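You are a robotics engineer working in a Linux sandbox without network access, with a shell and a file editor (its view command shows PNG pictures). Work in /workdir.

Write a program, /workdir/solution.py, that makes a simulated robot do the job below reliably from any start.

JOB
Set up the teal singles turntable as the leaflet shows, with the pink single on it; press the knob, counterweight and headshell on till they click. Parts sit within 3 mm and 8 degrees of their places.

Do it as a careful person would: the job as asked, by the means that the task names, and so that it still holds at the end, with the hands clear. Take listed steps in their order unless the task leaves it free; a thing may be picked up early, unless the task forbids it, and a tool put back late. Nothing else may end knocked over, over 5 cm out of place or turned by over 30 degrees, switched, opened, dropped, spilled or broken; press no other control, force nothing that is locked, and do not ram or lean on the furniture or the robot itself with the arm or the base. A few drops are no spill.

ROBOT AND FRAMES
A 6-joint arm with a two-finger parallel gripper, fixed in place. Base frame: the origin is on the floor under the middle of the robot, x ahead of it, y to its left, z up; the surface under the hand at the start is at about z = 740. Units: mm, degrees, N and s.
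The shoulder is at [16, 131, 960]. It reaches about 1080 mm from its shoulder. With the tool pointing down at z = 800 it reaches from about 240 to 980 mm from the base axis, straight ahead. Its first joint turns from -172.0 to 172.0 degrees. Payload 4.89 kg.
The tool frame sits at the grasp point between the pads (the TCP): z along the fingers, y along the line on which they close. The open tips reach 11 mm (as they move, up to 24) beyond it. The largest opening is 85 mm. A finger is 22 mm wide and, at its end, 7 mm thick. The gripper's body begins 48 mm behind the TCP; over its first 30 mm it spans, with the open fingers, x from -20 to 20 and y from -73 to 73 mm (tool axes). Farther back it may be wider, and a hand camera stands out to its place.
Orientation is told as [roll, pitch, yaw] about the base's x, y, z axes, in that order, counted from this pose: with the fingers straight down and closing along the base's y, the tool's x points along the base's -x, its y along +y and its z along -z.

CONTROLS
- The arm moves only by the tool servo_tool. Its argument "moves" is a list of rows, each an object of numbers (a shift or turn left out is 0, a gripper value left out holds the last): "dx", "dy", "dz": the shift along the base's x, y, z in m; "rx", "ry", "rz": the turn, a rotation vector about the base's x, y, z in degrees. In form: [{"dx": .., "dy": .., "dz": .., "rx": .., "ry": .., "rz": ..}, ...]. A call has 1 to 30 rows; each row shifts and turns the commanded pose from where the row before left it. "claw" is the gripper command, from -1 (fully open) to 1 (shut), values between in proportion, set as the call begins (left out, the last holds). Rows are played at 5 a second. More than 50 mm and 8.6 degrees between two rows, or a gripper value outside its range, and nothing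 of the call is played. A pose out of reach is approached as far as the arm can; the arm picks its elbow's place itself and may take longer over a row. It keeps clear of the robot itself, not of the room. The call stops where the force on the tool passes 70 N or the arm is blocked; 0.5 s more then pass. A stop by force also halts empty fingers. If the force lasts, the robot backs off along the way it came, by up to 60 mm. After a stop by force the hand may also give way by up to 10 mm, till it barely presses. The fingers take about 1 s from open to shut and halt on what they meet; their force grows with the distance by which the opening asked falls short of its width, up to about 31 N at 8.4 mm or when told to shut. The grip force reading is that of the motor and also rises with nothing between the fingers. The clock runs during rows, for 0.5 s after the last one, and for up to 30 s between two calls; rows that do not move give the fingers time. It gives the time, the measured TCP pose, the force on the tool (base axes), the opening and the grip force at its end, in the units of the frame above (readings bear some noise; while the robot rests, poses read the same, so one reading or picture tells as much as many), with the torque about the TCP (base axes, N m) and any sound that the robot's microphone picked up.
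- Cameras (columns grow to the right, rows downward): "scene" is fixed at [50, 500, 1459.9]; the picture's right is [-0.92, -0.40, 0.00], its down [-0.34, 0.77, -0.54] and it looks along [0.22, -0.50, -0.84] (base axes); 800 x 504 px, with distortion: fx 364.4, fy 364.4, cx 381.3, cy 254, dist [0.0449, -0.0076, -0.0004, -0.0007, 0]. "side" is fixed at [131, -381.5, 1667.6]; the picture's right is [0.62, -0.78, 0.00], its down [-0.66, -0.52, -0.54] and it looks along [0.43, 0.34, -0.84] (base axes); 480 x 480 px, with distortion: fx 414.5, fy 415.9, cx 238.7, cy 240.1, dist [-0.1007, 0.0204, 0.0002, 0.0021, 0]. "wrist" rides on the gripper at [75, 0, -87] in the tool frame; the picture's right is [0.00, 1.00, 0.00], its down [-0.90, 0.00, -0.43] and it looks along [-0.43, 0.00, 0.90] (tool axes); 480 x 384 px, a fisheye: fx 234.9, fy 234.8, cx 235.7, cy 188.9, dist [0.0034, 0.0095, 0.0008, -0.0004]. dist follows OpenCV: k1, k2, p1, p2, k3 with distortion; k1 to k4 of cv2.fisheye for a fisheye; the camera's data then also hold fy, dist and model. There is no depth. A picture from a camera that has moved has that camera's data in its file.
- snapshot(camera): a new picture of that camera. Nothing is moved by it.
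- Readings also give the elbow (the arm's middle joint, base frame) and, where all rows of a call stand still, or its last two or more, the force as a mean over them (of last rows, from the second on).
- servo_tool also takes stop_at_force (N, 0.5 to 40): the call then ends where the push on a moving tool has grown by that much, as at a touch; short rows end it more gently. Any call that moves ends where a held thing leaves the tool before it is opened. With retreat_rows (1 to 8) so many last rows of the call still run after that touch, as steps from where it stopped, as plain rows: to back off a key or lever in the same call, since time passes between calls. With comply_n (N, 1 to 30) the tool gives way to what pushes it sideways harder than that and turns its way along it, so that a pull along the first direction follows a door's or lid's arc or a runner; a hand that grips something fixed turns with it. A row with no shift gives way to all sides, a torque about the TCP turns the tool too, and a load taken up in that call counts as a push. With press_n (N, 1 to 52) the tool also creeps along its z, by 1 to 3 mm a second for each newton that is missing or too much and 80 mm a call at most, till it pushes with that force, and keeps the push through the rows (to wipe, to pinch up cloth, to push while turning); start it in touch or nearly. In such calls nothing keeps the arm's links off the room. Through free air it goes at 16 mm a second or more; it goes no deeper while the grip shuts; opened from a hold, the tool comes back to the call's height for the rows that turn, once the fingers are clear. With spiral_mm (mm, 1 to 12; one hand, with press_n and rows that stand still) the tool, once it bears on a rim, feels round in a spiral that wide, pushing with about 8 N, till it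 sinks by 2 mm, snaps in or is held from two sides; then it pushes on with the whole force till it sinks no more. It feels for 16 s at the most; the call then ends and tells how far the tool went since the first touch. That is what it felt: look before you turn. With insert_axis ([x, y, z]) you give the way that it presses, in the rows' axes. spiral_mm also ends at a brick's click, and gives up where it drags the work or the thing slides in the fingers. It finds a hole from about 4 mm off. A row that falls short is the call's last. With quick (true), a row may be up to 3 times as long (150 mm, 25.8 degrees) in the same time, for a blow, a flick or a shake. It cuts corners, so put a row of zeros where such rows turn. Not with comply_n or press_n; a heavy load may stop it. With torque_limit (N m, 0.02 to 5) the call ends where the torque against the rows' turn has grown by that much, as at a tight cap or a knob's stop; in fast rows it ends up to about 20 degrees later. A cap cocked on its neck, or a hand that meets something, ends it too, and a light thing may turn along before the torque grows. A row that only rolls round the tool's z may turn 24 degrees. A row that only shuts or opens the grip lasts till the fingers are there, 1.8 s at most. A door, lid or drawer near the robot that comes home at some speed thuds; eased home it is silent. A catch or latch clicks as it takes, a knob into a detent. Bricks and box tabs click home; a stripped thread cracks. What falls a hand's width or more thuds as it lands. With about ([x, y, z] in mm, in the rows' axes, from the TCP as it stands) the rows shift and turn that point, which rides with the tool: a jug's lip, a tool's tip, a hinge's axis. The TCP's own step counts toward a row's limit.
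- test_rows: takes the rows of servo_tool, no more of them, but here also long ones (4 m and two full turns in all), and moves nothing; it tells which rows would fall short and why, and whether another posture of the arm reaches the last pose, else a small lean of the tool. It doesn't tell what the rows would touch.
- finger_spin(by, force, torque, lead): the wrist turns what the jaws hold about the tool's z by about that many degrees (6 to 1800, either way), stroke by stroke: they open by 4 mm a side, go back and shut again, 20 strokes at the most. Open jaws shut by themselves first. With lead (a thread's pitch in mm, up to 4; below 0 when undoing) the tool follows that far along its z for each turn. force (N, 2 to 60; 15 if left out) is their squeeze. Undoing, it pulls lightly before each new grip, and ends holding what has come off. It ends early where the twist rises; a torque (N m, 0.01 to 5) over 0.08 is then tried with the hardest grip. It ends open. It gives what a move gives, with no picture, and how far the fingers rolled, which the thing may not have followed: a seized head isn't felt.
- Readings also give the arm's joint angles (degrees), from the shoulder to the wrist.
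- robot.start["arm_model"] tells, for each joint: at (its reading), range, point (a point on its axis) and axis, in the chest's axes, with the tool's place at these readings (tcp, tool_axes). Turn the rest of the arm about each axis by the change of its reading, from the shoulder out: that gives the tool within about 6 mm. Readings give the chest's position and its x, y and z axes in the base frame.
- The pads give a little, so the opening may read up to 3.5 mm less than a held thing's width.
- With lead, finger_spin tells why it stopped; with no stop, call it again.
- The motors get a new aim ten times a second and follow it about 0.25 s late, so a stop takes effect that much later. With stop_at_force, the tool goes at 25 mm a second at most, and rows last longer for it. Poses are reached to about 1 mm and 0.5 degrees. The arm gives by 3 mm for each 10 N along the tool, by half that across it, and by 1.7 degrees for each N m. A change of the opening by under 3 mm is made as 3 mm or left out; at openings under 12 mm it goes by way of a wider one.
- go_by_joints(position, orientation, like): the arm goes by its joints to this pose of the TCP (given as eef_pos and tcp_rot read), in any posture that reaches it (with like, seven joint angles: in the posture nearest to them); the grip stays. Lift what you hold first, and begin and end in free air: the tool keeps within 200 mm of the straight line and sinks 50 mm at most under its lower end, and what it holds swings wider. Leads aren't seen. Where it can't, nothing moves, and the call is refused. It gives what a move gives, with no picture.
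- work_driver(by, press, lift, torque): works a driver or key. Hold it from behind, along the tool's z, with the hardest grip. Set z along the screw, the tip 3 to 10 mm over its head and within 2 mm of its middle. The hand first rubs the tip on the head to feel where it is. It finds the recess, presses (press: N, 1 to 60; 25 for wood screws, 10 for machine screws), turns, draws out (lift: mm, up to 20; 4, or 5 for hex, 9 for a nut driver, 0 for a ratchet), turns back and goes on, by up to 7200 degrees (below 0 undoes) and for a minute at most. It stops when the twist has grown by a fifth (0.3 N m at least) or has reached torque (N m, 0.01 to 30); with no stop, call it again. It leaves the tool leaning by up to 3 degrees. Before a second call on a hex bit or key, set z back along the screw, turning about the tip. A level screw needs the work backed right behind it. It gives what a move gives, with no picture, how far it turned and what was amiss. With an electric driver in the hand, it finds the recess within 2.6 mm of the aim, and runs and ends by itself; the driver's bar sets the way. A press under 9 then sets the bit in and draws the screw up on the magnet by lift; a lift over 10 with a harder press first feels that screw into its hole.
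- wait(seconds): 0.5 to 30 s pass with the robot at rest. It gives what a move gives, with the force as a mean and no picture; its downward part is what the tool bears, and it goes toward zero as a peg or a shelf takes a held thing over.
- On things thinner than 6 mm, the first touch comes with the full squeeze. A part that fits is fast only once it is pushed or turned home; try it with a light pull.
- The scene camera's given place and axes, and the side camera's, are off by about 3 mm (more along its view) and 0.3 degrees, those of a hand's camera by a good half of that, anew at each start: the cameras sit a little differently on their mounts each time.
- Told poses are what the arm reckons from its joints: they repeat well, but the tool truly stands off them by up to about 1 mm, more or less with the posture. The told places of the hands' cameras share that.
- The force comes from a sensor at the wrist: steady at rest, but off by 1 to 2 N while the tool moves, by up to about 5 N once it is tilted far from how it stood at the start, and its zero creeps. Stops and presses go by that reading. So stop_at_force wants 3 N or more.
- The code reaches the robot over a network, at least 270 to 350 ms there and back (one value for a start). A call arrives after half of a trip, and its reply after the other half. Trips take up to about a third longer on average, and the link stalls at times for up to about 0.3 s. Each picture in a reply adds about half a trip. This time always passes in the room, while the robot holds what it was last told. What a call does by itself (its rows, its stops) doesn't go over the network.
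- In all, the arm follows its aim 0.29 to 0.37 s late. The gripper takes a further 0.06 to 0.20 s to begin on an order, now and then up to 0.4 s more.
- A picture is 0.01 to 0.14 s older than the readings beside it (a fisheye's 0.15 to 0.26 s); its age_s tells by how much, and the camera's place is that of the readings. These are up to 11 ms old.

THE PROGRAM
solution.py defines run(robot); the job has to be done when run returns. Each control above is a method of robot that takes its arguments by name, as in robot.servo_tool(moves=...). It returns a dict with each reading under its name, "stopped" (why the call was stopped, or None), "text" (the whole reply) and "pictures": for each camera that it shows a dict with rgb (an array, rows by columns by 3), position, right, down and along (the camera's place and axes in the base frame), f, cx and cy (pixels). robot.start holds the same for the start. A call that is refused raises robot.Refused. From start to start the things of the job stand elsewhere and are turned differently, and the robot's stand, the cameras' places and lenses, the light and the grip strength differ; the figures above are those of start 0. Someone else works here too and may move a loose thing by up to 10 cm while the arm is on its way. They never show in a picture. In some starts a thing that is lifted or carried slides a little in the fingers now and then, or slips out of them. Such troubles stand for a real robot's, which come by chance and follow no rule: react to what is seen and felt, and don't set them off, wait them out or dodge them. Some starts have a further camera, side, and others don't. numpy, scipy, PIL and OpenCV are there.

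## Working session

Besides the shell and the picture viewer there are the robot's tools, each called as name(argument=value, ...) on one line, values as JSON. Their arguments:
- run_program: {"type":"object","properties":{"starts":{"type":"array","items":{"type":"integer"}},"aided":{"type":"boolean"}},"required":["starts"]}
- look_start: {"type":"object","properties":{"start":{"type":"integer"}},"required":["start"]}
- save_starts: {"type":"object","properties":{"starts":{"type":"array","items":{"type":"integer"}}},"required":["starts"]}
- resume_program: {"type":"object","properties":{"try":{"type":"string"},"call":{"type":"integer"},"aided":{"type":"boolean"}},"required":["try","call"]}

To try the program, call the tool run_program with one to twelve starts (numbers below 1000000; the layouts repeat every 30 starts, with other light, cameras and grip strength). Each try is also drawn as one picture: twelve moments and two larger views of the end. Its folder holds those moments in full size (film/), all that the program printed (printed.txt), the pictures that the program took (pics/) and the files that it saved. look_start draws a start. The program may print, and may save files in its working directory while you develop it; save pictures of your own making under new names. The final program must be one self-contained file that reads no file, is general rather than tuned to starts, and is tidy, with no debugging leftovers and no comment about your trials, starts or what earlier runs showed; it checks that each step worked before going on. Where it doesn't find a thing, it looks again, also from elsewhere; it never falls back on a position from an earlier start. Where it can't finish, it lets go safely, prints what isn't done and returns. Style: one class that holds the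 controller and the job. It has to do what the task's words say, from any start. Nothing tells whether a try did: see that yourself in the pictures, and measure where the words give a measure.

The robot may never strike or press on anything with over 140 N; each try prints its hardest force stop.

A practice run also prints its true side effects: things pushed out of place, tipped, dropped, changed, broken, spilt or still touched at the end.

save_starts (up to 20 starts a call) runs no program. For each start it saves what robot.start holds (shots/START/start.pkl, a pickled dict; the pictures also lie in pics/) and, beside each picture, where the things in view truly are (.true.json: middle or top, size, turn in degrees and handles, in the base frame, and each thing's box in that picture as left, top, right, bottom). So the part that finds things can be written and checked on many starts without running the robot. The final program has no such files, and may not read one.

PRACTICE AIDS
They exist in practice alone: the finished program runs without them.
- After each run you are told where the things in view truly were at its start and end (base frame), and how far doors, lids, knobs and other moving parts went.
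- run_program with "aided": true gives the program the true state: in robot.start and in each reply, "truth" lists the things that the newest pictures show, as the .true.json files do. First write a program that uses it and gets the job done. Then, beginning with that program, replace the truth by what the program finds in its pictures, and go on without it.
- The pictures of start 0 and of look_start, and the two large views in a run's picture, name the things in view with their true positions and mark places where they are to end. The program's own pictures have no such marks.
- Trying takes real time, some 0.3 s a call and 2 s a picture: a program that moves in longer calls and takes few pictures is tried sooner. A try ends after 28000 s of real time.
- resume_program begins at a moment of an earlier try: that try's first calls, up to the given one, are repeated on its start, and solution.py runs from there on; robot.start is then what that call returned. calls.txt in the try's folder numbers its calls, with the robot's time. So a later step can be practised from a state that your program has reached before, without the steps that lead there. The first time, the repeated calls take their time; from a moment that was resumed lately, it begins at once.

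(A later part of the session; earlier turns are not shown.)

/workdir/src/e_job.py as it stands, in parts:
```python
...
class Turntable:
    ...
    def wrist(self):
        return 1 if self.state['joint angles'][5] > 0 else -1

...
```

run_program(starts=[258,259,260,261,262,263,264,265,296,267,268,269])

```text
start 258: the program ran to its end; ended at 771 s after 327 calls; force stops 0; side effects: none; picture: runs/035_start258/film.png
truly, at the start (base frame, mm): singles turntable middle [830.0, -69.0, 794.0], turned 174.0 degrees; spindle hub middle [739.0, 301.0, 771.0], turned -71.0 degrees; drive wheel middle [632.0, 176.0, 751.0], turned -112.0 degrees; small platter middle [870.0, 185.0, 758.0], turned -82.0 degrees; centre adapter middle [635.0, 57.0, 755.0], turned 129.0 degrees; pink vinyl single middle [872.0, -400.0, 796.0], turned -90.0 degrees; short tonearm middle [642.0, -581.0, 752.0], turned -65.0 degrees; red headshell middle [680.0, -404.0, 758.0], turned -10.0 degrees; tonearm counterweight middle [682.0, -305.0, 763.0], turned 0.0 degrees; cream speed knob middle [745.0, -538.0, 748.0], turned -16.0 degrees; beige felt board middle [810.0, -100.0, 770.0], turned -90.0 degrees
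truly, at the end (base frame, mm): singles turntable middle [830.0, -69.0, 794.0], turned 174.0 degrees; spindle hub middle [870.0, -74.0, 796.0], turned -165.0 degrees; drive wheel middle [864.0, -128.0, 795.0], turned 178.0 degrees; small platter middle [870.0, -73.0, 802.0], turned -7.0 degrees; centre adapter middle [870.0, -73.0, 816.0], turned 125.0 degrees; pink vinyl single middle [870.0, -73.0, 811.0], turned -110.0 degrees; short tonearm middle [735.0, -67.0, 822.0], turned 173.0 degrees; red headshell middle [745.0, 21.0, 829.0], turned 173.0 degrees; tonearm counterweight middle [727.0, -138.0, 833.0], turned -6.0 degrees; cream speed knob middle [782.0, 23.0, 798.0], turned 85.0 degrees; beige felt board middle [810.0, -100.0, 770.0], turned -90.0 degrees; turntable leaflet middle [1103.0, -64.0, 873.0], turned -89.0 degrees

start 259: the program ran to its end; ended at 1039 s after 398 calls; force stops 0; side effects: none; picture: runs/035_start259/film.png
truly, at the start (base frame, mm): singles turntable middle [813.0, 114.0, 794.0], turned -93.0 degrees; spindle hub middle [725.0, 455.0, 782.0], turned -90.0 degrees; drive wheel middle [635.0, 439.0, 753.0], turned -133.0 degrees; small platter middle [870.0, 385.0, 758.0], turned -82.0 degrees; centre adapter middle [722.0, 328.0, 756.0], turned 71.0 degrees; pink vinyl single middle [872.0, -200.0, 796.0], turned -90.0 degrees; short tonearm middle [742.0, -187.0, 770.0], turned 0.0 degrees; red headshell middle [680.0, -204.0, 758.0], turned -10.0 degrees; tonearm counterweight middle [682.0, -105.0, 763.0], turned 0.0 degrees; cream speed knob middle [629.0, -223.0, 753.0], turned 150.0 degrees
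truly, at the end (base frame, mm): singles turntable middle [813.0, 114.0, 794.0], turned -93.0 degrees; spindle hub middle [816.0, 154.0, 796.0], turned -113.0 degrees; drive wheel middle [870.0, 151.0, 795.0], turned -128.0 degrees; small platter middle [816.0, 154.0, 802.0], turned -93.0 degrees; centre adapter middle [815.0, 154.0, 816.0], turned 53.0 degrees; pink vinyl single middle [815.0, 154.0, 811.0], turned -70.0 degrees; short tonearm middle [815.0, 19.0, 822.0], turned -93.0 degrees; red headshell middle [727.0, 23.0, 829.0], turned -93.0 degrees; tonearm counterweight middle [887.0, 15.0, 833.0], turned 87.0 degrees; cream speed knob middle [724.0, 61.0, 798.0], turned 165.0 degrees; beige felt board middle [810.0, 100.0, 770.0], turned -90.0 degrees; turntable leaflet middle [1098.0, 111.0, 873.0], turned -89.0 degrees

start 260: the program ran to its end; ended at 854 s after 365 calls; force stops 0; side effects: none; picture: runs/035_start260/film.png
truly, at the start (base frame, mm): singles turntable middle [790.0, -100.0, 794.0], turned -90.0 degrees; spindle hub middle [725.0, 255.0, 782.0], turned -90.0 degrees; drive wheel middle [613.0, 186.0, 745.0], turned 140.0 degrees; small platter middle [870.0, 185.0, 758.0], turned -82.0 degrees; centre adapter middle [733.0, 74.0, 756.0], turned 101.0 degrees; pink vinyl single middle [872.0, -400.0, 796.0], turned -90.0 degrees; short tonearm middle [776.0, -527.0, 759.0], turned 21.0 degrees; red headshell middle [680.0, -404.0, 758.0], turned -10.0 degrees; tonearm counterweight middle [682.0, -305.0, 763.0], turned 0.0 degrees; cream speed knob middle [700.0, -552.0, 748.0], turned 39.0 degrees; beige felt board middle [810.0, -100.0, 770.0], turned -90.0 degrees
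truly, at the end (base frame, mm): singles turntable middle [790.0, -100.0, 794.0], turned -90.0 degrees; spindle hub middle [790.0, -60.0, 796.0], turned -105.0 degrees; drive wheel middle [845.0, -60.0, 795.0], turned 128.0 degrees; small platter middle [790.0, -60.0, 802.0], turned -90.0 degrees; centre adapter middle [790.0, -59.0, 816.0], turned 41.0 degrees; pink vinyl single middle [789.0, -59.0, 811.0], turned 15.0 degrees; short tonearm middle [798.0, -195.0, 822.0], turned -90.0 degrees; red headshell middle [709.0, -195.0, 829.0], turned -90.0 degrees; tonearm counterweight middle [869.0, -195.0, 833.0], turned 91.0 degrees; cream speed knob middle [704.0, -158.0, 798.0], turned 85.0 degrees; beige felt board middle [810.0, -100.0, 770.0], turned -90.0 degrees; turntable leaflet middle [1106.0, -178.0, 873.0], turned -92.0 degrees

start 261: the program ran to its end; ended at 762 s after 336 calls; force stops 0; side effects: none; picture: runs/035_start261/film.png
truly, at the start (base frame, mm): singles turntable middle [740.0, 100.0, 794.0], turned -90.0 degrees; spindle hub middle [676.0, 543.0, 761.0], turned 125.0 degrees; drive wheel middle [585.0, 388.0, 753.0], turned -111.0 degrees; small platter middle [820.0, 385.0, 758.0], turned -82.0 degrees; centre adapter middle [586.0, 304.0, 755.0], turned 117.0 degrees; pink vinyl single middle [822.0, -200.0, 796.0], turned -90.0 degrees; short tonearm middle [594.0, -134.0, 762.0], turned 0.0 degrees; red headshell middle [630.0, -204.0, 758.0], turned -10.0 degrees; tonearm counterweight middle [632.0, -105.0, 763.0], turned 0.0 degrees; cream speed knob middle [580.0, -229.0, 753.0], turned 61.0 degrees; beige felt board middle [760.0, 100.0, 770.0], turned -90.0 degrees
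truly, at the end (base frame, mm): singles turntable middle [740.0, 100.0, 794.0], turned -90.0 degrees; spindle hub middle [740.0, 140.0, 796.0], turned 75.0 degrees; drive wheel middle [795.0, 140.0, 795.0], turned -101.0 degrees; small platter middle [741.0, 140.0, 802.0], turned -90.0 degrees; centre adapter middle [740.0, 140.0, 816.0], turned 135.0 degrees; pink vinyl single middle [740.0, 141.0, 811.0], turned -70.0 degrees; short tonearm middle [748.0, 5.0, 822.0], turned -90.0 degrees; red headshell middle [659.0, 5.0, 829.0], turned -90.0 degrees; tonearm counterweight middle [819.0, 6.0, 833.0], turned 91.0 degrees; cream speed knob middle [654.0, 42.0, 798.0], turned 35.0 degrees; beige felt board middle [760.0, 100.0, 770.0], turned -90.0 degrees; turntable leaflet middle [1049.0, 77.0, 873.0], turned -90.0 degrees

start 262: the program ran to its end; ended at 750 s after 330 calls; force stops 0; side effects: none; picture: runs/035_start262/film.png
truly, at the start (base frame, mm): singles turntable middle [731.0, 26.0, 794.0], turned -99.0 degrees; spindle hub middle [624.0, 425.0, 768.0], turned -172.0 degrees; drive wheel middle [615.0, 280.0, 755.0], turned -90.0 degrees; small platter middle [770.0, 285.0, 758.0], turned -82.0 degrees; centre adapter middle [551.0, 234.0, 756.0], turned 49.0 degrees; pink vinyl single middle [772.0, -300.0, 796.0], turned -90.0 degrees; short tonearm middle [687.0, -474.0, 752.0], turned 42.0 degrees; red headshell middle [580.0, -304.0, 758.0], turned -10.0 degrees; tonearm counterweight middle [582.0, -205.0, 763.0], turned 0.0 degrees; cream speed knob middle [579.0, -247.0, 758.0], turned -21.0 degrees
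truly, at the end (base frame, mm): singles turntable middle [731.0, 26.0, 794.0], turned -99.0 degrees; spindle hub middle [737.0, 66.0, 796.0], turned 164.0 degrees; drive wheel middle [791.0, 57.0, 795.0], turned -108.0 degrees; small platter middle [738.0, 66.0, 802.0], turned -99.0 degrees; centre adapter middle [737.0, 66.0, 816.0], turned 25.0 degrees; pink vinyl single middle [737.0, 66.0, 811.0], turned -70.0 degrees; short tonearm middle [724.0, -69.0, 822.0], turned -99.0 degrees; red headshell middle [637.0, -55.0, 829.0], turned -99.0 degrees; tonearm counterweight middle [795.0, -80.0, 833.0], turned 84.0 degrees; cream speed knob middle [637.0, -18.0, 798.0], turned 12.0 degrees; beige felt board middle [710.0, 0.0, 770.0], turned -90.0 degrees; turntable leaflet middle [995.0, -13.0, 873.0], turned -91.0 degrees; brown felt board middle [770.0, -170.0, 504.0], turned -90.0 degrees

start 263: the program ran to its end; ended at 779 s after 334 calls; force stops 0; side effects: none; picture: runs/035_start263/film.png
truly, at the start (base frame, mm): singles turntable middle [735.0, -56.0, 794.0], turned -89.0 degrees; spindle hub middle [631.0, 404.0, 778.0], turned 47.0 degrees; drive wheel middle [542.0, 376.0, 755.0], turned -15.0 degrees; small platter middle [770.0, 285.0, 758.0], turned -82.0 degrees; centre adapter middle [561.0, 212.0, 756.0], turned -142.0 degrees; pink vinyl single middle [772.0, -300.0, 796.0], turned -90.0 degrees; short tonearm middle [506.0, -446.0, 752.0], turned -99.0 degrees; red headshell middle [580.0, -304.0, 758.0], turned -10.0 degrees; tonearm counterweight middle [582.0, -205.0, 763.0], turned 0.0 degrees; cream speed knob middle [521.0, -377.0, 748.0], turned -108.0 degrees; beige felt board middle [710.0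, 0.0, 770.0], turned -90.0 degrees
truly, at the end (base frame, mm): singles turntable middle [735.0, -56.0, 794.0], turned -89.0 degrees; spindle hub middle [735.0, -16.0, 796.0], turned 17.0 degrees; drive wheel middle [789.0, -15.0, 795.0], turned -59.0 degrees; small platter middle [735.0, -15.0, 802.0], turned -89.0 degrees; centre adapter middle [734.0, -16.0, 816.0], turned -157.0 degrees; pink vinyl single middle [734.0, -16.0, 811.0], turned -70.0 degrees; short tonearm middle [744.0, -151.0, 822.0], turned -89.0 degrees; red headshell middle [656.0, -152.0, 829.0], turned -89.0 degrees; tonearm counterweight middle [816.0, -150.0, 833.0], turned 92.0 degrees; cream speed knob middle [650.0, -115.0, 798.0], turned -124.0 degrees; beige felt board middle [710.0, 0.0, 770.0], turned -90.0 degrees; turntable leaflet middle [997.0, 19.0, 873.0], turned -90.0 degrees

start 264: the program ran to its end; ended at 820 s after 340 calls; force stops 0; side effects: none; picture: runs/035_start264/film.png
truly, at the start (base frame, mm): singles turntable middle [795.0, -53.0, 794.0], turned -2.0 degrees; spindle hub middle [725.0, 355.0, 782.0], turned -90.0 degrees; drive wheel middle [714.0, 426.0, 752.0], turned -8.0 degrees; small platter middle [870.0, 285.0, 758.0], turned -82.0 degrees; centre adapter middle [662.0, 119.0, 756.0], turned -173.0 degrees; pink vinyl single middle [872.0, -300.0, 796.0], turned -90.0 degrees; short tonearm middle [775.0, -442.0, 752.0], turned 101.0 degrees; red headshell middle [680.0, -304.0, 758.0], turned -10.0 degrees; tonearm counterweight middle [682.0, -205.0, 763.0], turned 0.0 degrees; cream speed knob middle [616.0, -277.0, 751.0], turned -89.0 degrees
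truly, at the end (base frame, mm): singles turntable middle [795.0, -53.0, 794.0], turned -2.0 degrees; spindle hub middle [755.0, -52.0, 796.0], turned -121.0 degrees; drive wheel middle [756.0, 3.0, 795.0], turned -39.0 degrees; small platter middle [756.0, -52.0, 802.0], turned 179.0 degrees; centre adapter middle [756.0, -52.0, 816.0], turned 171.0 degrees; pink vinyl single middle [756.0, -52.0, 811.0], turned -100.0 degrees; short tonearm middle [890.0, -48.0, 822.0], turned -2.0 degrees; red headshell middle [887.0, -136.0, 829.0], turned -2.0 degrees; tonearm counterweight middle [893.0, 23.0, 833.0], turned 178.0 degrees; cream speed knob middle [851.0, -141.0, 798.0], turned 131.0 degrees; beige felt board middle [810.0, 0.0, 770.0], turned -90.0 degrees; turntable leaflet middle [1104.0, 50.0, 873.0], turned -90.0 degrees

start 265: the program ran to its end; ended at 777 s after 326 calls; force stops 0; side effects: none; picture: runs/035_start265/film.png
truly, at the start (base frame, mm): singles turntable middle [790.0, 50.0, 794.0], turned -90.0 degrees; spindle hub middle [728.0, 452.0, 771.0], turned 15.0 degrees; drive wheel middle [659.0, 391.0, 755.0], turned -67.0 degrees; small platter middle [870.0, 335.0, 758.0], turned -82.0 degrees; centre adapter middle [635.0, 224.0, 755.0], turned 136.0 degrees; pink vinyl single middle [872.0, -250.0, 796.0], turned -90.0 degrees; short tonearm middle [626.0, -410.0, 752.0], turned 5.0 degrees; red headshell middle [680.0, -254.0, 758.0], turned -10.0 degrees; tonearm counterweight middle [682.0, -155.0, 763.0], turned 0.0 degrees; cream speed knob middle [631.0, -265.0, 753.0], turned 11.0 degrees
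truly, at the end (base frame, mm): singles turntable middle [790.0, 50.0, 794.0], turned -90.0 degrees; spindle hub middle [790.0, 90.0, 796.0], turned -45.0 degrees; drive wheel middle [845.0, 91.0, 795.0], turned -97.0 degrees; small platter middle [791.0, 91.0, 802.0], turned -90.0 degrees; centre adapter middle [790.0, 90.0, 816.0], turned 154.0 degrees; pink vinyl single middle [789.0, 90.0, 811.0], turned -80.0 degrees; short tonearm middle [798.0, -45.0, 822.0], turned -90.0 degrees; red headshell middle [709.0, -45.0, 829.0], turned -90.0 degrees; tonearm counterweight middle [869.0, -45.0, 833.0], turned 90.0 degrees; cream speed knob middle [704.0, -8.0, 798.0], turned 12.0 degrees; beige felt board middle [810.0, 50.0, 770.0], turned -90.0 degrees; turntable leaflet middle [1111.0, -23.0, 873.0], turned -89.0 degrees

start 296: the program ran to its end; ended at 762 s after 339 calls; force stops 0; side effects: none; picture: runs/035_start296/film.png
truly, at the start (base frame, mm): singles turntable middle [767.0, -23.0, 794.0], turned -179.0 degrees; spindle hub middle [681.0, 354.0, 771.0], turned 20.0 degrees; drive wheel middle [611.0, 293.0, 755.0], turned 75.0 degrees; small platter middle [820.0, 235.0, 758.0], turned -82.0 degrees; centre adapter middle [611.0, 143.0, 756.0], turned 87.0 degrees; pink vinyl single middle [822.0, -350.0, 796.0], turned -90.0 degrees; short tonearm middle [710.0, -335.0, 762.0], turned -177.0 degrees; red headshell middle [630.0, -354.0, 758.0], turned -10.0 degrees; tonearm counterweight middle [632.0, -255.0, 763.0], turned 0.0 degrees; cream speed knob middle [579.0, -399.0, 753.0], turned -44.0 degrees; beige felt board middle [760.0, -50.0, 770.0], turned -90.0 degrees
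truly, at the end (base frame, mm): singles turntable middle [767.0, -23.0, 794.0], turned -179.0 degrees; spindle hub middle [807.0, -22.0, 796.0], turned -51.0 degrees; drive wheel middle [809.0, -76.0, 795.0], turned -3.0 degrees; small platter middle [807.0, -22.0, 802.0], turned -179.0 degrees; centre adapter middle [807.0, -22.0, 816.0], turned 90.0 degrees; pink vinyl single middle [807.0, -23.0, 811.0], turned -60.0 degrees; short tonearm middle [672.0, -32.0, 822.0], turned -179.0 degrees; red headshell middle [670.0, 56.0, 829.0], turned -179.0 degrees; tonearm counterweight middle [674.0, -104.0, 833.0], turned 2.0 degrees; cream speed knob middle [707.0, 62.0, 798.0], turned -35.0 degrees; beige felt board middle [760.0, -50.0, 770.0], turned -90.0 degrees; turntable leaflet middle [1062.0, -89.0, 873.0], turned -89.0 degrees

start 267: the program ran to its end; ended at 760 s after 321 calls; force stops 0; side effects: none; picture: runs/035_start267/film.png
truly, at the start (base frame, mm): singles turntable middle [703.0, 45.0, 794.0], turned 151.0 degrees; spindle hub middle [625.0, 405.0, 782.0], turned -90.0 degrees; drive wheel middle [550.0, 435.0, 755.0], turned 24.0 degrees; small platter middle [770.0, 335.0, 758.0], turned -82.0 degrees; centre adapter middle [529.0, 274.0, 753.0], turned 99.0 degrees; pink vinyl single middle [772.0, -250.0, 796.0], turned -90.0 degrees; short tonearm middle [647.0, -209.0, 762.0], turned 176.0 degrees; red headshell middle [580.0, -254.0, 758.0], turned -10.0 degrees; tonearm counterweight middle [582.0, -155.0, 763.0], turned 0.0 degrees; cream speed knob middle [518.0, -269.0, 748.0], turned 39.0 degrees
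truly, at the end (base frame, mm): singles turntable middle [703.0, 45.0, 794.0], turned 151.0 degrees; spindle hub middle [738.0, 26.0, 796.0], turned -121.0 degrees; drive wheel middle [712.0, -23.0, 795.0], turned -5.0 degrees; small platter middle [739.0, 26.0, 802.0], turned -29.0 degrees; centre adapter middle [738.0, 25.0, 816.0], turned 101.0 degrees; pink vinyl single middle [738.0, 25.0, 811.0], turned -70.0 degrees; short tonearm middle [616.0, 84.0, 822.0], turned 151.0 degrees; red headshell middle [660.0, 161.0, 829.0], turned 151.0 degrees; tonearm counterweight middle [582.0, 22.0, 833.0], turned -29.0 degrees; cream speed knob middle [694.0, 148.0, 798.0], turned 60.0 degrees; beige felt board middle [710.0, 50.0, 770.0], turned -90.0 degrees; turntable leaflet middle [1003.0, 61.0, 873.0], turned -88.0 degrees

start 268: the program ran to its end; ended at 779 s after 331 calls; force stops 0; side effects: none; picture: runs/035_start268/film.png
truly, at the start (base frame, mm): singles turntable middle [886.0, 43.0, 794.0], turned 84.0 degrees; spindle hub middle [809.0, 472.0, 768.0], turned 93.0 degrees; drive wheel middle [717.0, 358.0, 755.0], turned 173.0 degrees; small platter middle [913.0, 328.0, 758.0], turned -82.0 degrees; centre adapter middle [687.0, 88.0, 756.0], turned 33.0 degrees; pink vinyl single middle [910.0, -257.0, 796.0], turned -90.0 degrees; short tonearm middle [609.0, -378.0, 752.0], turned -69.0 degrees; red headshell middle [718.0, -260.0, 758.0], turned -10.0 degrees; tonearm counterweight middle [721.0, -161.0, 763.0], turned 0.0 degrees; cream speed knob middle [742.0, -392.0, 748.0], turned 159.0 degrees
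truly, at the end (base frame, mm): singles turntable middle [886.0, 43.0, 794.0], turned 84.0 degrees; spindle hub middle [881.0, 3.0, 796.0], turned 57.0 degrees; drive wheel middle [827.0, 9.0, 795.0], turned 121.0 degrees; small platter middle [881.0, 3.0, 802.0], turned -96.0 degrees; centre adapter middle [881.0, 3.0, 816.0], turned 43.0 degrees; pink vinyl single middle [881.0, 3.0, 811.0], turned -70.0 degrees; short tonearm middle [888.0, 138.0, 822.0], turned 84.0 degrees; red headshell middle [976.0, 128.0, 829.0], turned 84.0 degrees; tonearm counterweight middle [817.0, 146.0, 833.0], turned 84.0 degrees; cream speed knob middle [977.0, 92.0, 798.0], turned -106.0 degrees; beige felt board middle [851.0, 43.0, 770.0], turned -90.0 degrees; turntable leaflet middle [1164.0, 70.0, 873.0], turned -91.0 degrees

start 269: the program ran to its end; ended at 727 s after 329 calls; force stops 0; side effects: none; picture: runs/035_start269/film.png
truly, at the start (base frame, mm): singles turntable middle [685.0, -50.0, 794.0], turned -90.0 degrees; spindle hub middle [632.0, 368.0, 778.0], turned -11.0 degrees; drive wheel middle [557.0, 224.0, 755.0], turned 179.0 degrees; small platter middle [768.0, 235.0, 758.0], turned -82.0 degrees; centre adapter middle [578.0, 147.0, 756.0], turned -150.0 degrees; pink vinyl single middle [765.0, -350.0, 796.0], turned -90.0 degrees; short tonearm middle [635.0, -336.0, 770.0], turned 0.0 degrees; red headshell middle [572.0, -353.0, 758.0], turned -10.0 degrees; tonearm counterweight middle [575.0, -254.0, 763.0], turned 0.0 degrees; cream speed knob middle [517.0, -360.0, 751.0], turned 90.0 degrees; beige felt board middle [705.0, -50.0, 770.0], turned -90.0 degrees
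truly, at the end (base frame, mm): singles turntable middle [685.0, -50.0, 794.0], turned -90.0 degrees; spindle hub middle [685.0, -10.0, 796.0], turned -40.0 degrees; drive wheel middle [740.0, -10.0, 795.0], turned 149.0 degrees; small platter middle [686.0, -10.0, 802.0], turned -91.0 degrees; centre adapter middle [685.0, -10.0, 816.0], turned -165.0 degrees; pink vinyl single middle [685.0, -10.0, 811.0], turned -100.0 degrees; short tonearm middle [692.0, -145.0, 822.0], turned -90.0 degrees; red headshell middle [603.0, -145.0, 829.0], turned -90.0 degrees; tonearm counterweight middle [763.0, -145.0, 833.0], turned -90.0 degrees; cream speed knob middle [598.0, -107.0, 798.0], turned -45.0 degrees; beige felt board middle [705.0, -50.0, 770.0], turned -90.0 degrees; turntable leaflet middle [1016.0, 40.0, 873.0], turned -90.0 degrees
```

```bash
cd /workdir && cp solution.py final_035.py; cat runs/035_*/printed.txt | sort | uniq -c; for d in runs/035_*; do echo -n "$(basename $d): waits $(grep -c ' wait' $d/calls.txt) same $(cmp -s $d/solution.py solution.py && echo y); "; done; echo; ls runs/035_start259/film; cat ends.py
```

```text
035_start258: waits 1 same y; 035_start259: waits 3 same y; 035_start260: waits 2 same y; 035_start261: waits 1 same y; 035_start262: waits 1 same y; 035_start263: waits 1 same y; 035_start264: waits 1 same y; 035_start265: waits 1 same y; 035_start267: waits 1 same y; 035_start268: waits 1 same y; 035_start269: waits 1 same y; 035_start296: waits 1 same y; 
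00_0s.png
01_53s.png
02_95s.png
03_123s.png
04_172s.png
05_224s.png
06_316s.png
07_393s.png
08_574s.png
09_731s.png
10_962s.png
11_1039s.png
```

```bash
cd /workdir && python - <<'E'
import cv2,glob,numpy as np
ims=[]
for d in sorted(glob.glob('runs/035_*')):
    f=sorted(glob.glob(d+'/pics/*wrist.png'),key=lambda f:int(f.split('/')[-1].split('_')[0]))[-2]
    im=cv2.imread(f)[::-1,::-1].copy()
    cv2.putText(im,d[-3:],(5,25),0,0.8,(0,255,255),2)
    ims.append(cv2.resize(im,(400,320)))
cv2.imwrite('v/ends035.png',np.vstack([np.hstack(ims[i:i+4]) for i in range(0,12,4)]))
E
grep -B2 -A1 ' wait' runs/035_start259/calls.txt runs/035_start260/calls.txt | cut -c6-; ls runs/035_start259/pics | head -3;  ls runs/035_start259/pics | wc -l
```

```text
035_start259/calls.txt-196 467.4 s servo_tool
035_start259/calls.txt-197 469.6 s servo_tool
035_start259/calls.txt:198 472.1 s wait
035_start259/calls.txt-199 474.1 s servo_tool

035_start259/calls.txt-232 586.1 s servo_tool
035_start259/calls.txt-233 588.0 s servo_tool
035_start259/calls.txt:234 620.4 s wait
035_start259/calls.txt-235 622.4 s servo_tool

035_start259/calls.txt-394 1031.4 s servo_tool
035_start259/calls.txt-395 1031.8 s snapshot
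035_start259/calls.txt:396 1035.4 s wait
035_start259/calls.txt-397 1037.5 s servo_tool

035_start260/calls.txt-198 467.4 s servo_tool
035_start260/calls.txt-199 472.4 s servo_tool
035_start260/calls.txt:200 474.7 s wait
035_start260/calls.txt-201 476.7 s servo_tool

035_start260/calls.txt-361 846.6 s servo_tool
035_start260/calls.txt-362 846.9 s snapshot
035_start260/calls.txt:363 850.3 s wait
035_start260/calls.txt-364 852.2 s servo_tool
000_scene.json
000_scene.png
000_side.json
228
```

View /workdir/v/ends035.png

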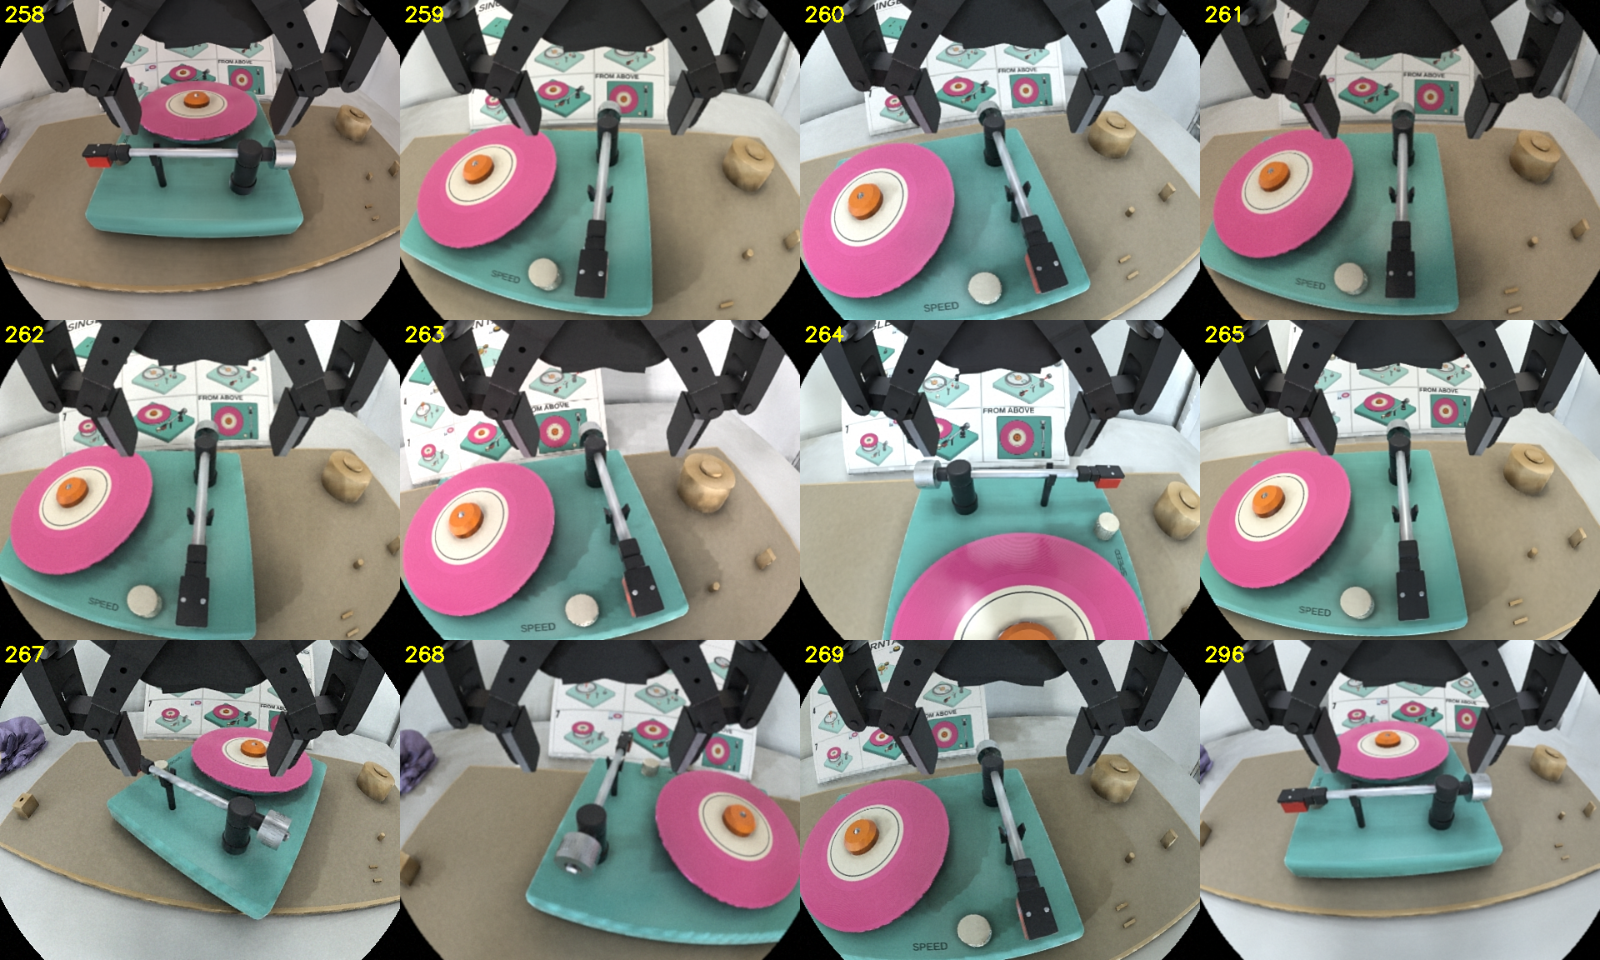

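```bash
cd /workdir && cat > around.py <<'E'
"""around.py RUN... : the wrist pictures before and after each setback of a run without logs"""
import cv2,glob,sys,numpy as np
rows=[]
for d in sys.argv[1:]:
    calls=[l.split() for l in open(d+'/calls.txt') if l[0].isdigit()]
    F=sorted(glob.glob(d+'/pics/*wrist.png'),key=lambda f:int(f.split('/')[-1].split('_')[0]))[1:]
    snaps=[c for c in calls if c[3]=='snapshot']
    for w in [c for c in calls if c[3]=='wait'][:-1]:
        k=sum(int(s[0])<int(w[0]) for s in snaps)
        ims=[]
        for j in (k-2,k-1,k+9,k+10,k+12):
            j=min(j,len(F)-1)
            im=cv2.imread(F[j])[::-1,::-1].copy()
            cv2.putText(im,f"{d.split('start')[1]} t{snaps[j][1]} (wait {w[1]})",(5,375),0,0.7,(0,255,255),2)
            ims.append(cv2.resize(im,(380,304)))
        rows.append(np.hstack(ims))
        i=calls.index(w); print(d,[' '.join(c[1:2]+c[3:]) for c in calls[i-9:i+1]])
cv2.imwrite('v/around.png',np.vstack(rows))
E
python around.py runs/035_start259 runs/035_start260
```

```text
runs/035_start259 ['445.2 snapshot', '456.4 servo_tool', '458.3 servo_tool', '458.8 snapshot', '460.5 servo_tool', '463.6 servo_tool', '465.6 servo_tool', '467.4 servo_tool', '469.6 servo_tool', '472.1 wait']
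runs/035_start259 ['574.3 servo_tool', '576.2 servo_tool', '576.6 snapshot', '578.2 servo_tool', '581.4 servo_tool', '582.8 servo_tool', '584.3 servo_tool', '586.1 servo_tool', '588.0 servo_tool', '620.4 wait']
runs/035_start260 ['454.9 snapshot', '456.6 servo_tool', '459.7 servo_tool', '461.1 servo_tool', '462.5 servo_tool', '464.0 servo_tool', '465.8 servo_tool', '467.4 servo_tool', '472.4 servo_tool', '474.7 wait']
```

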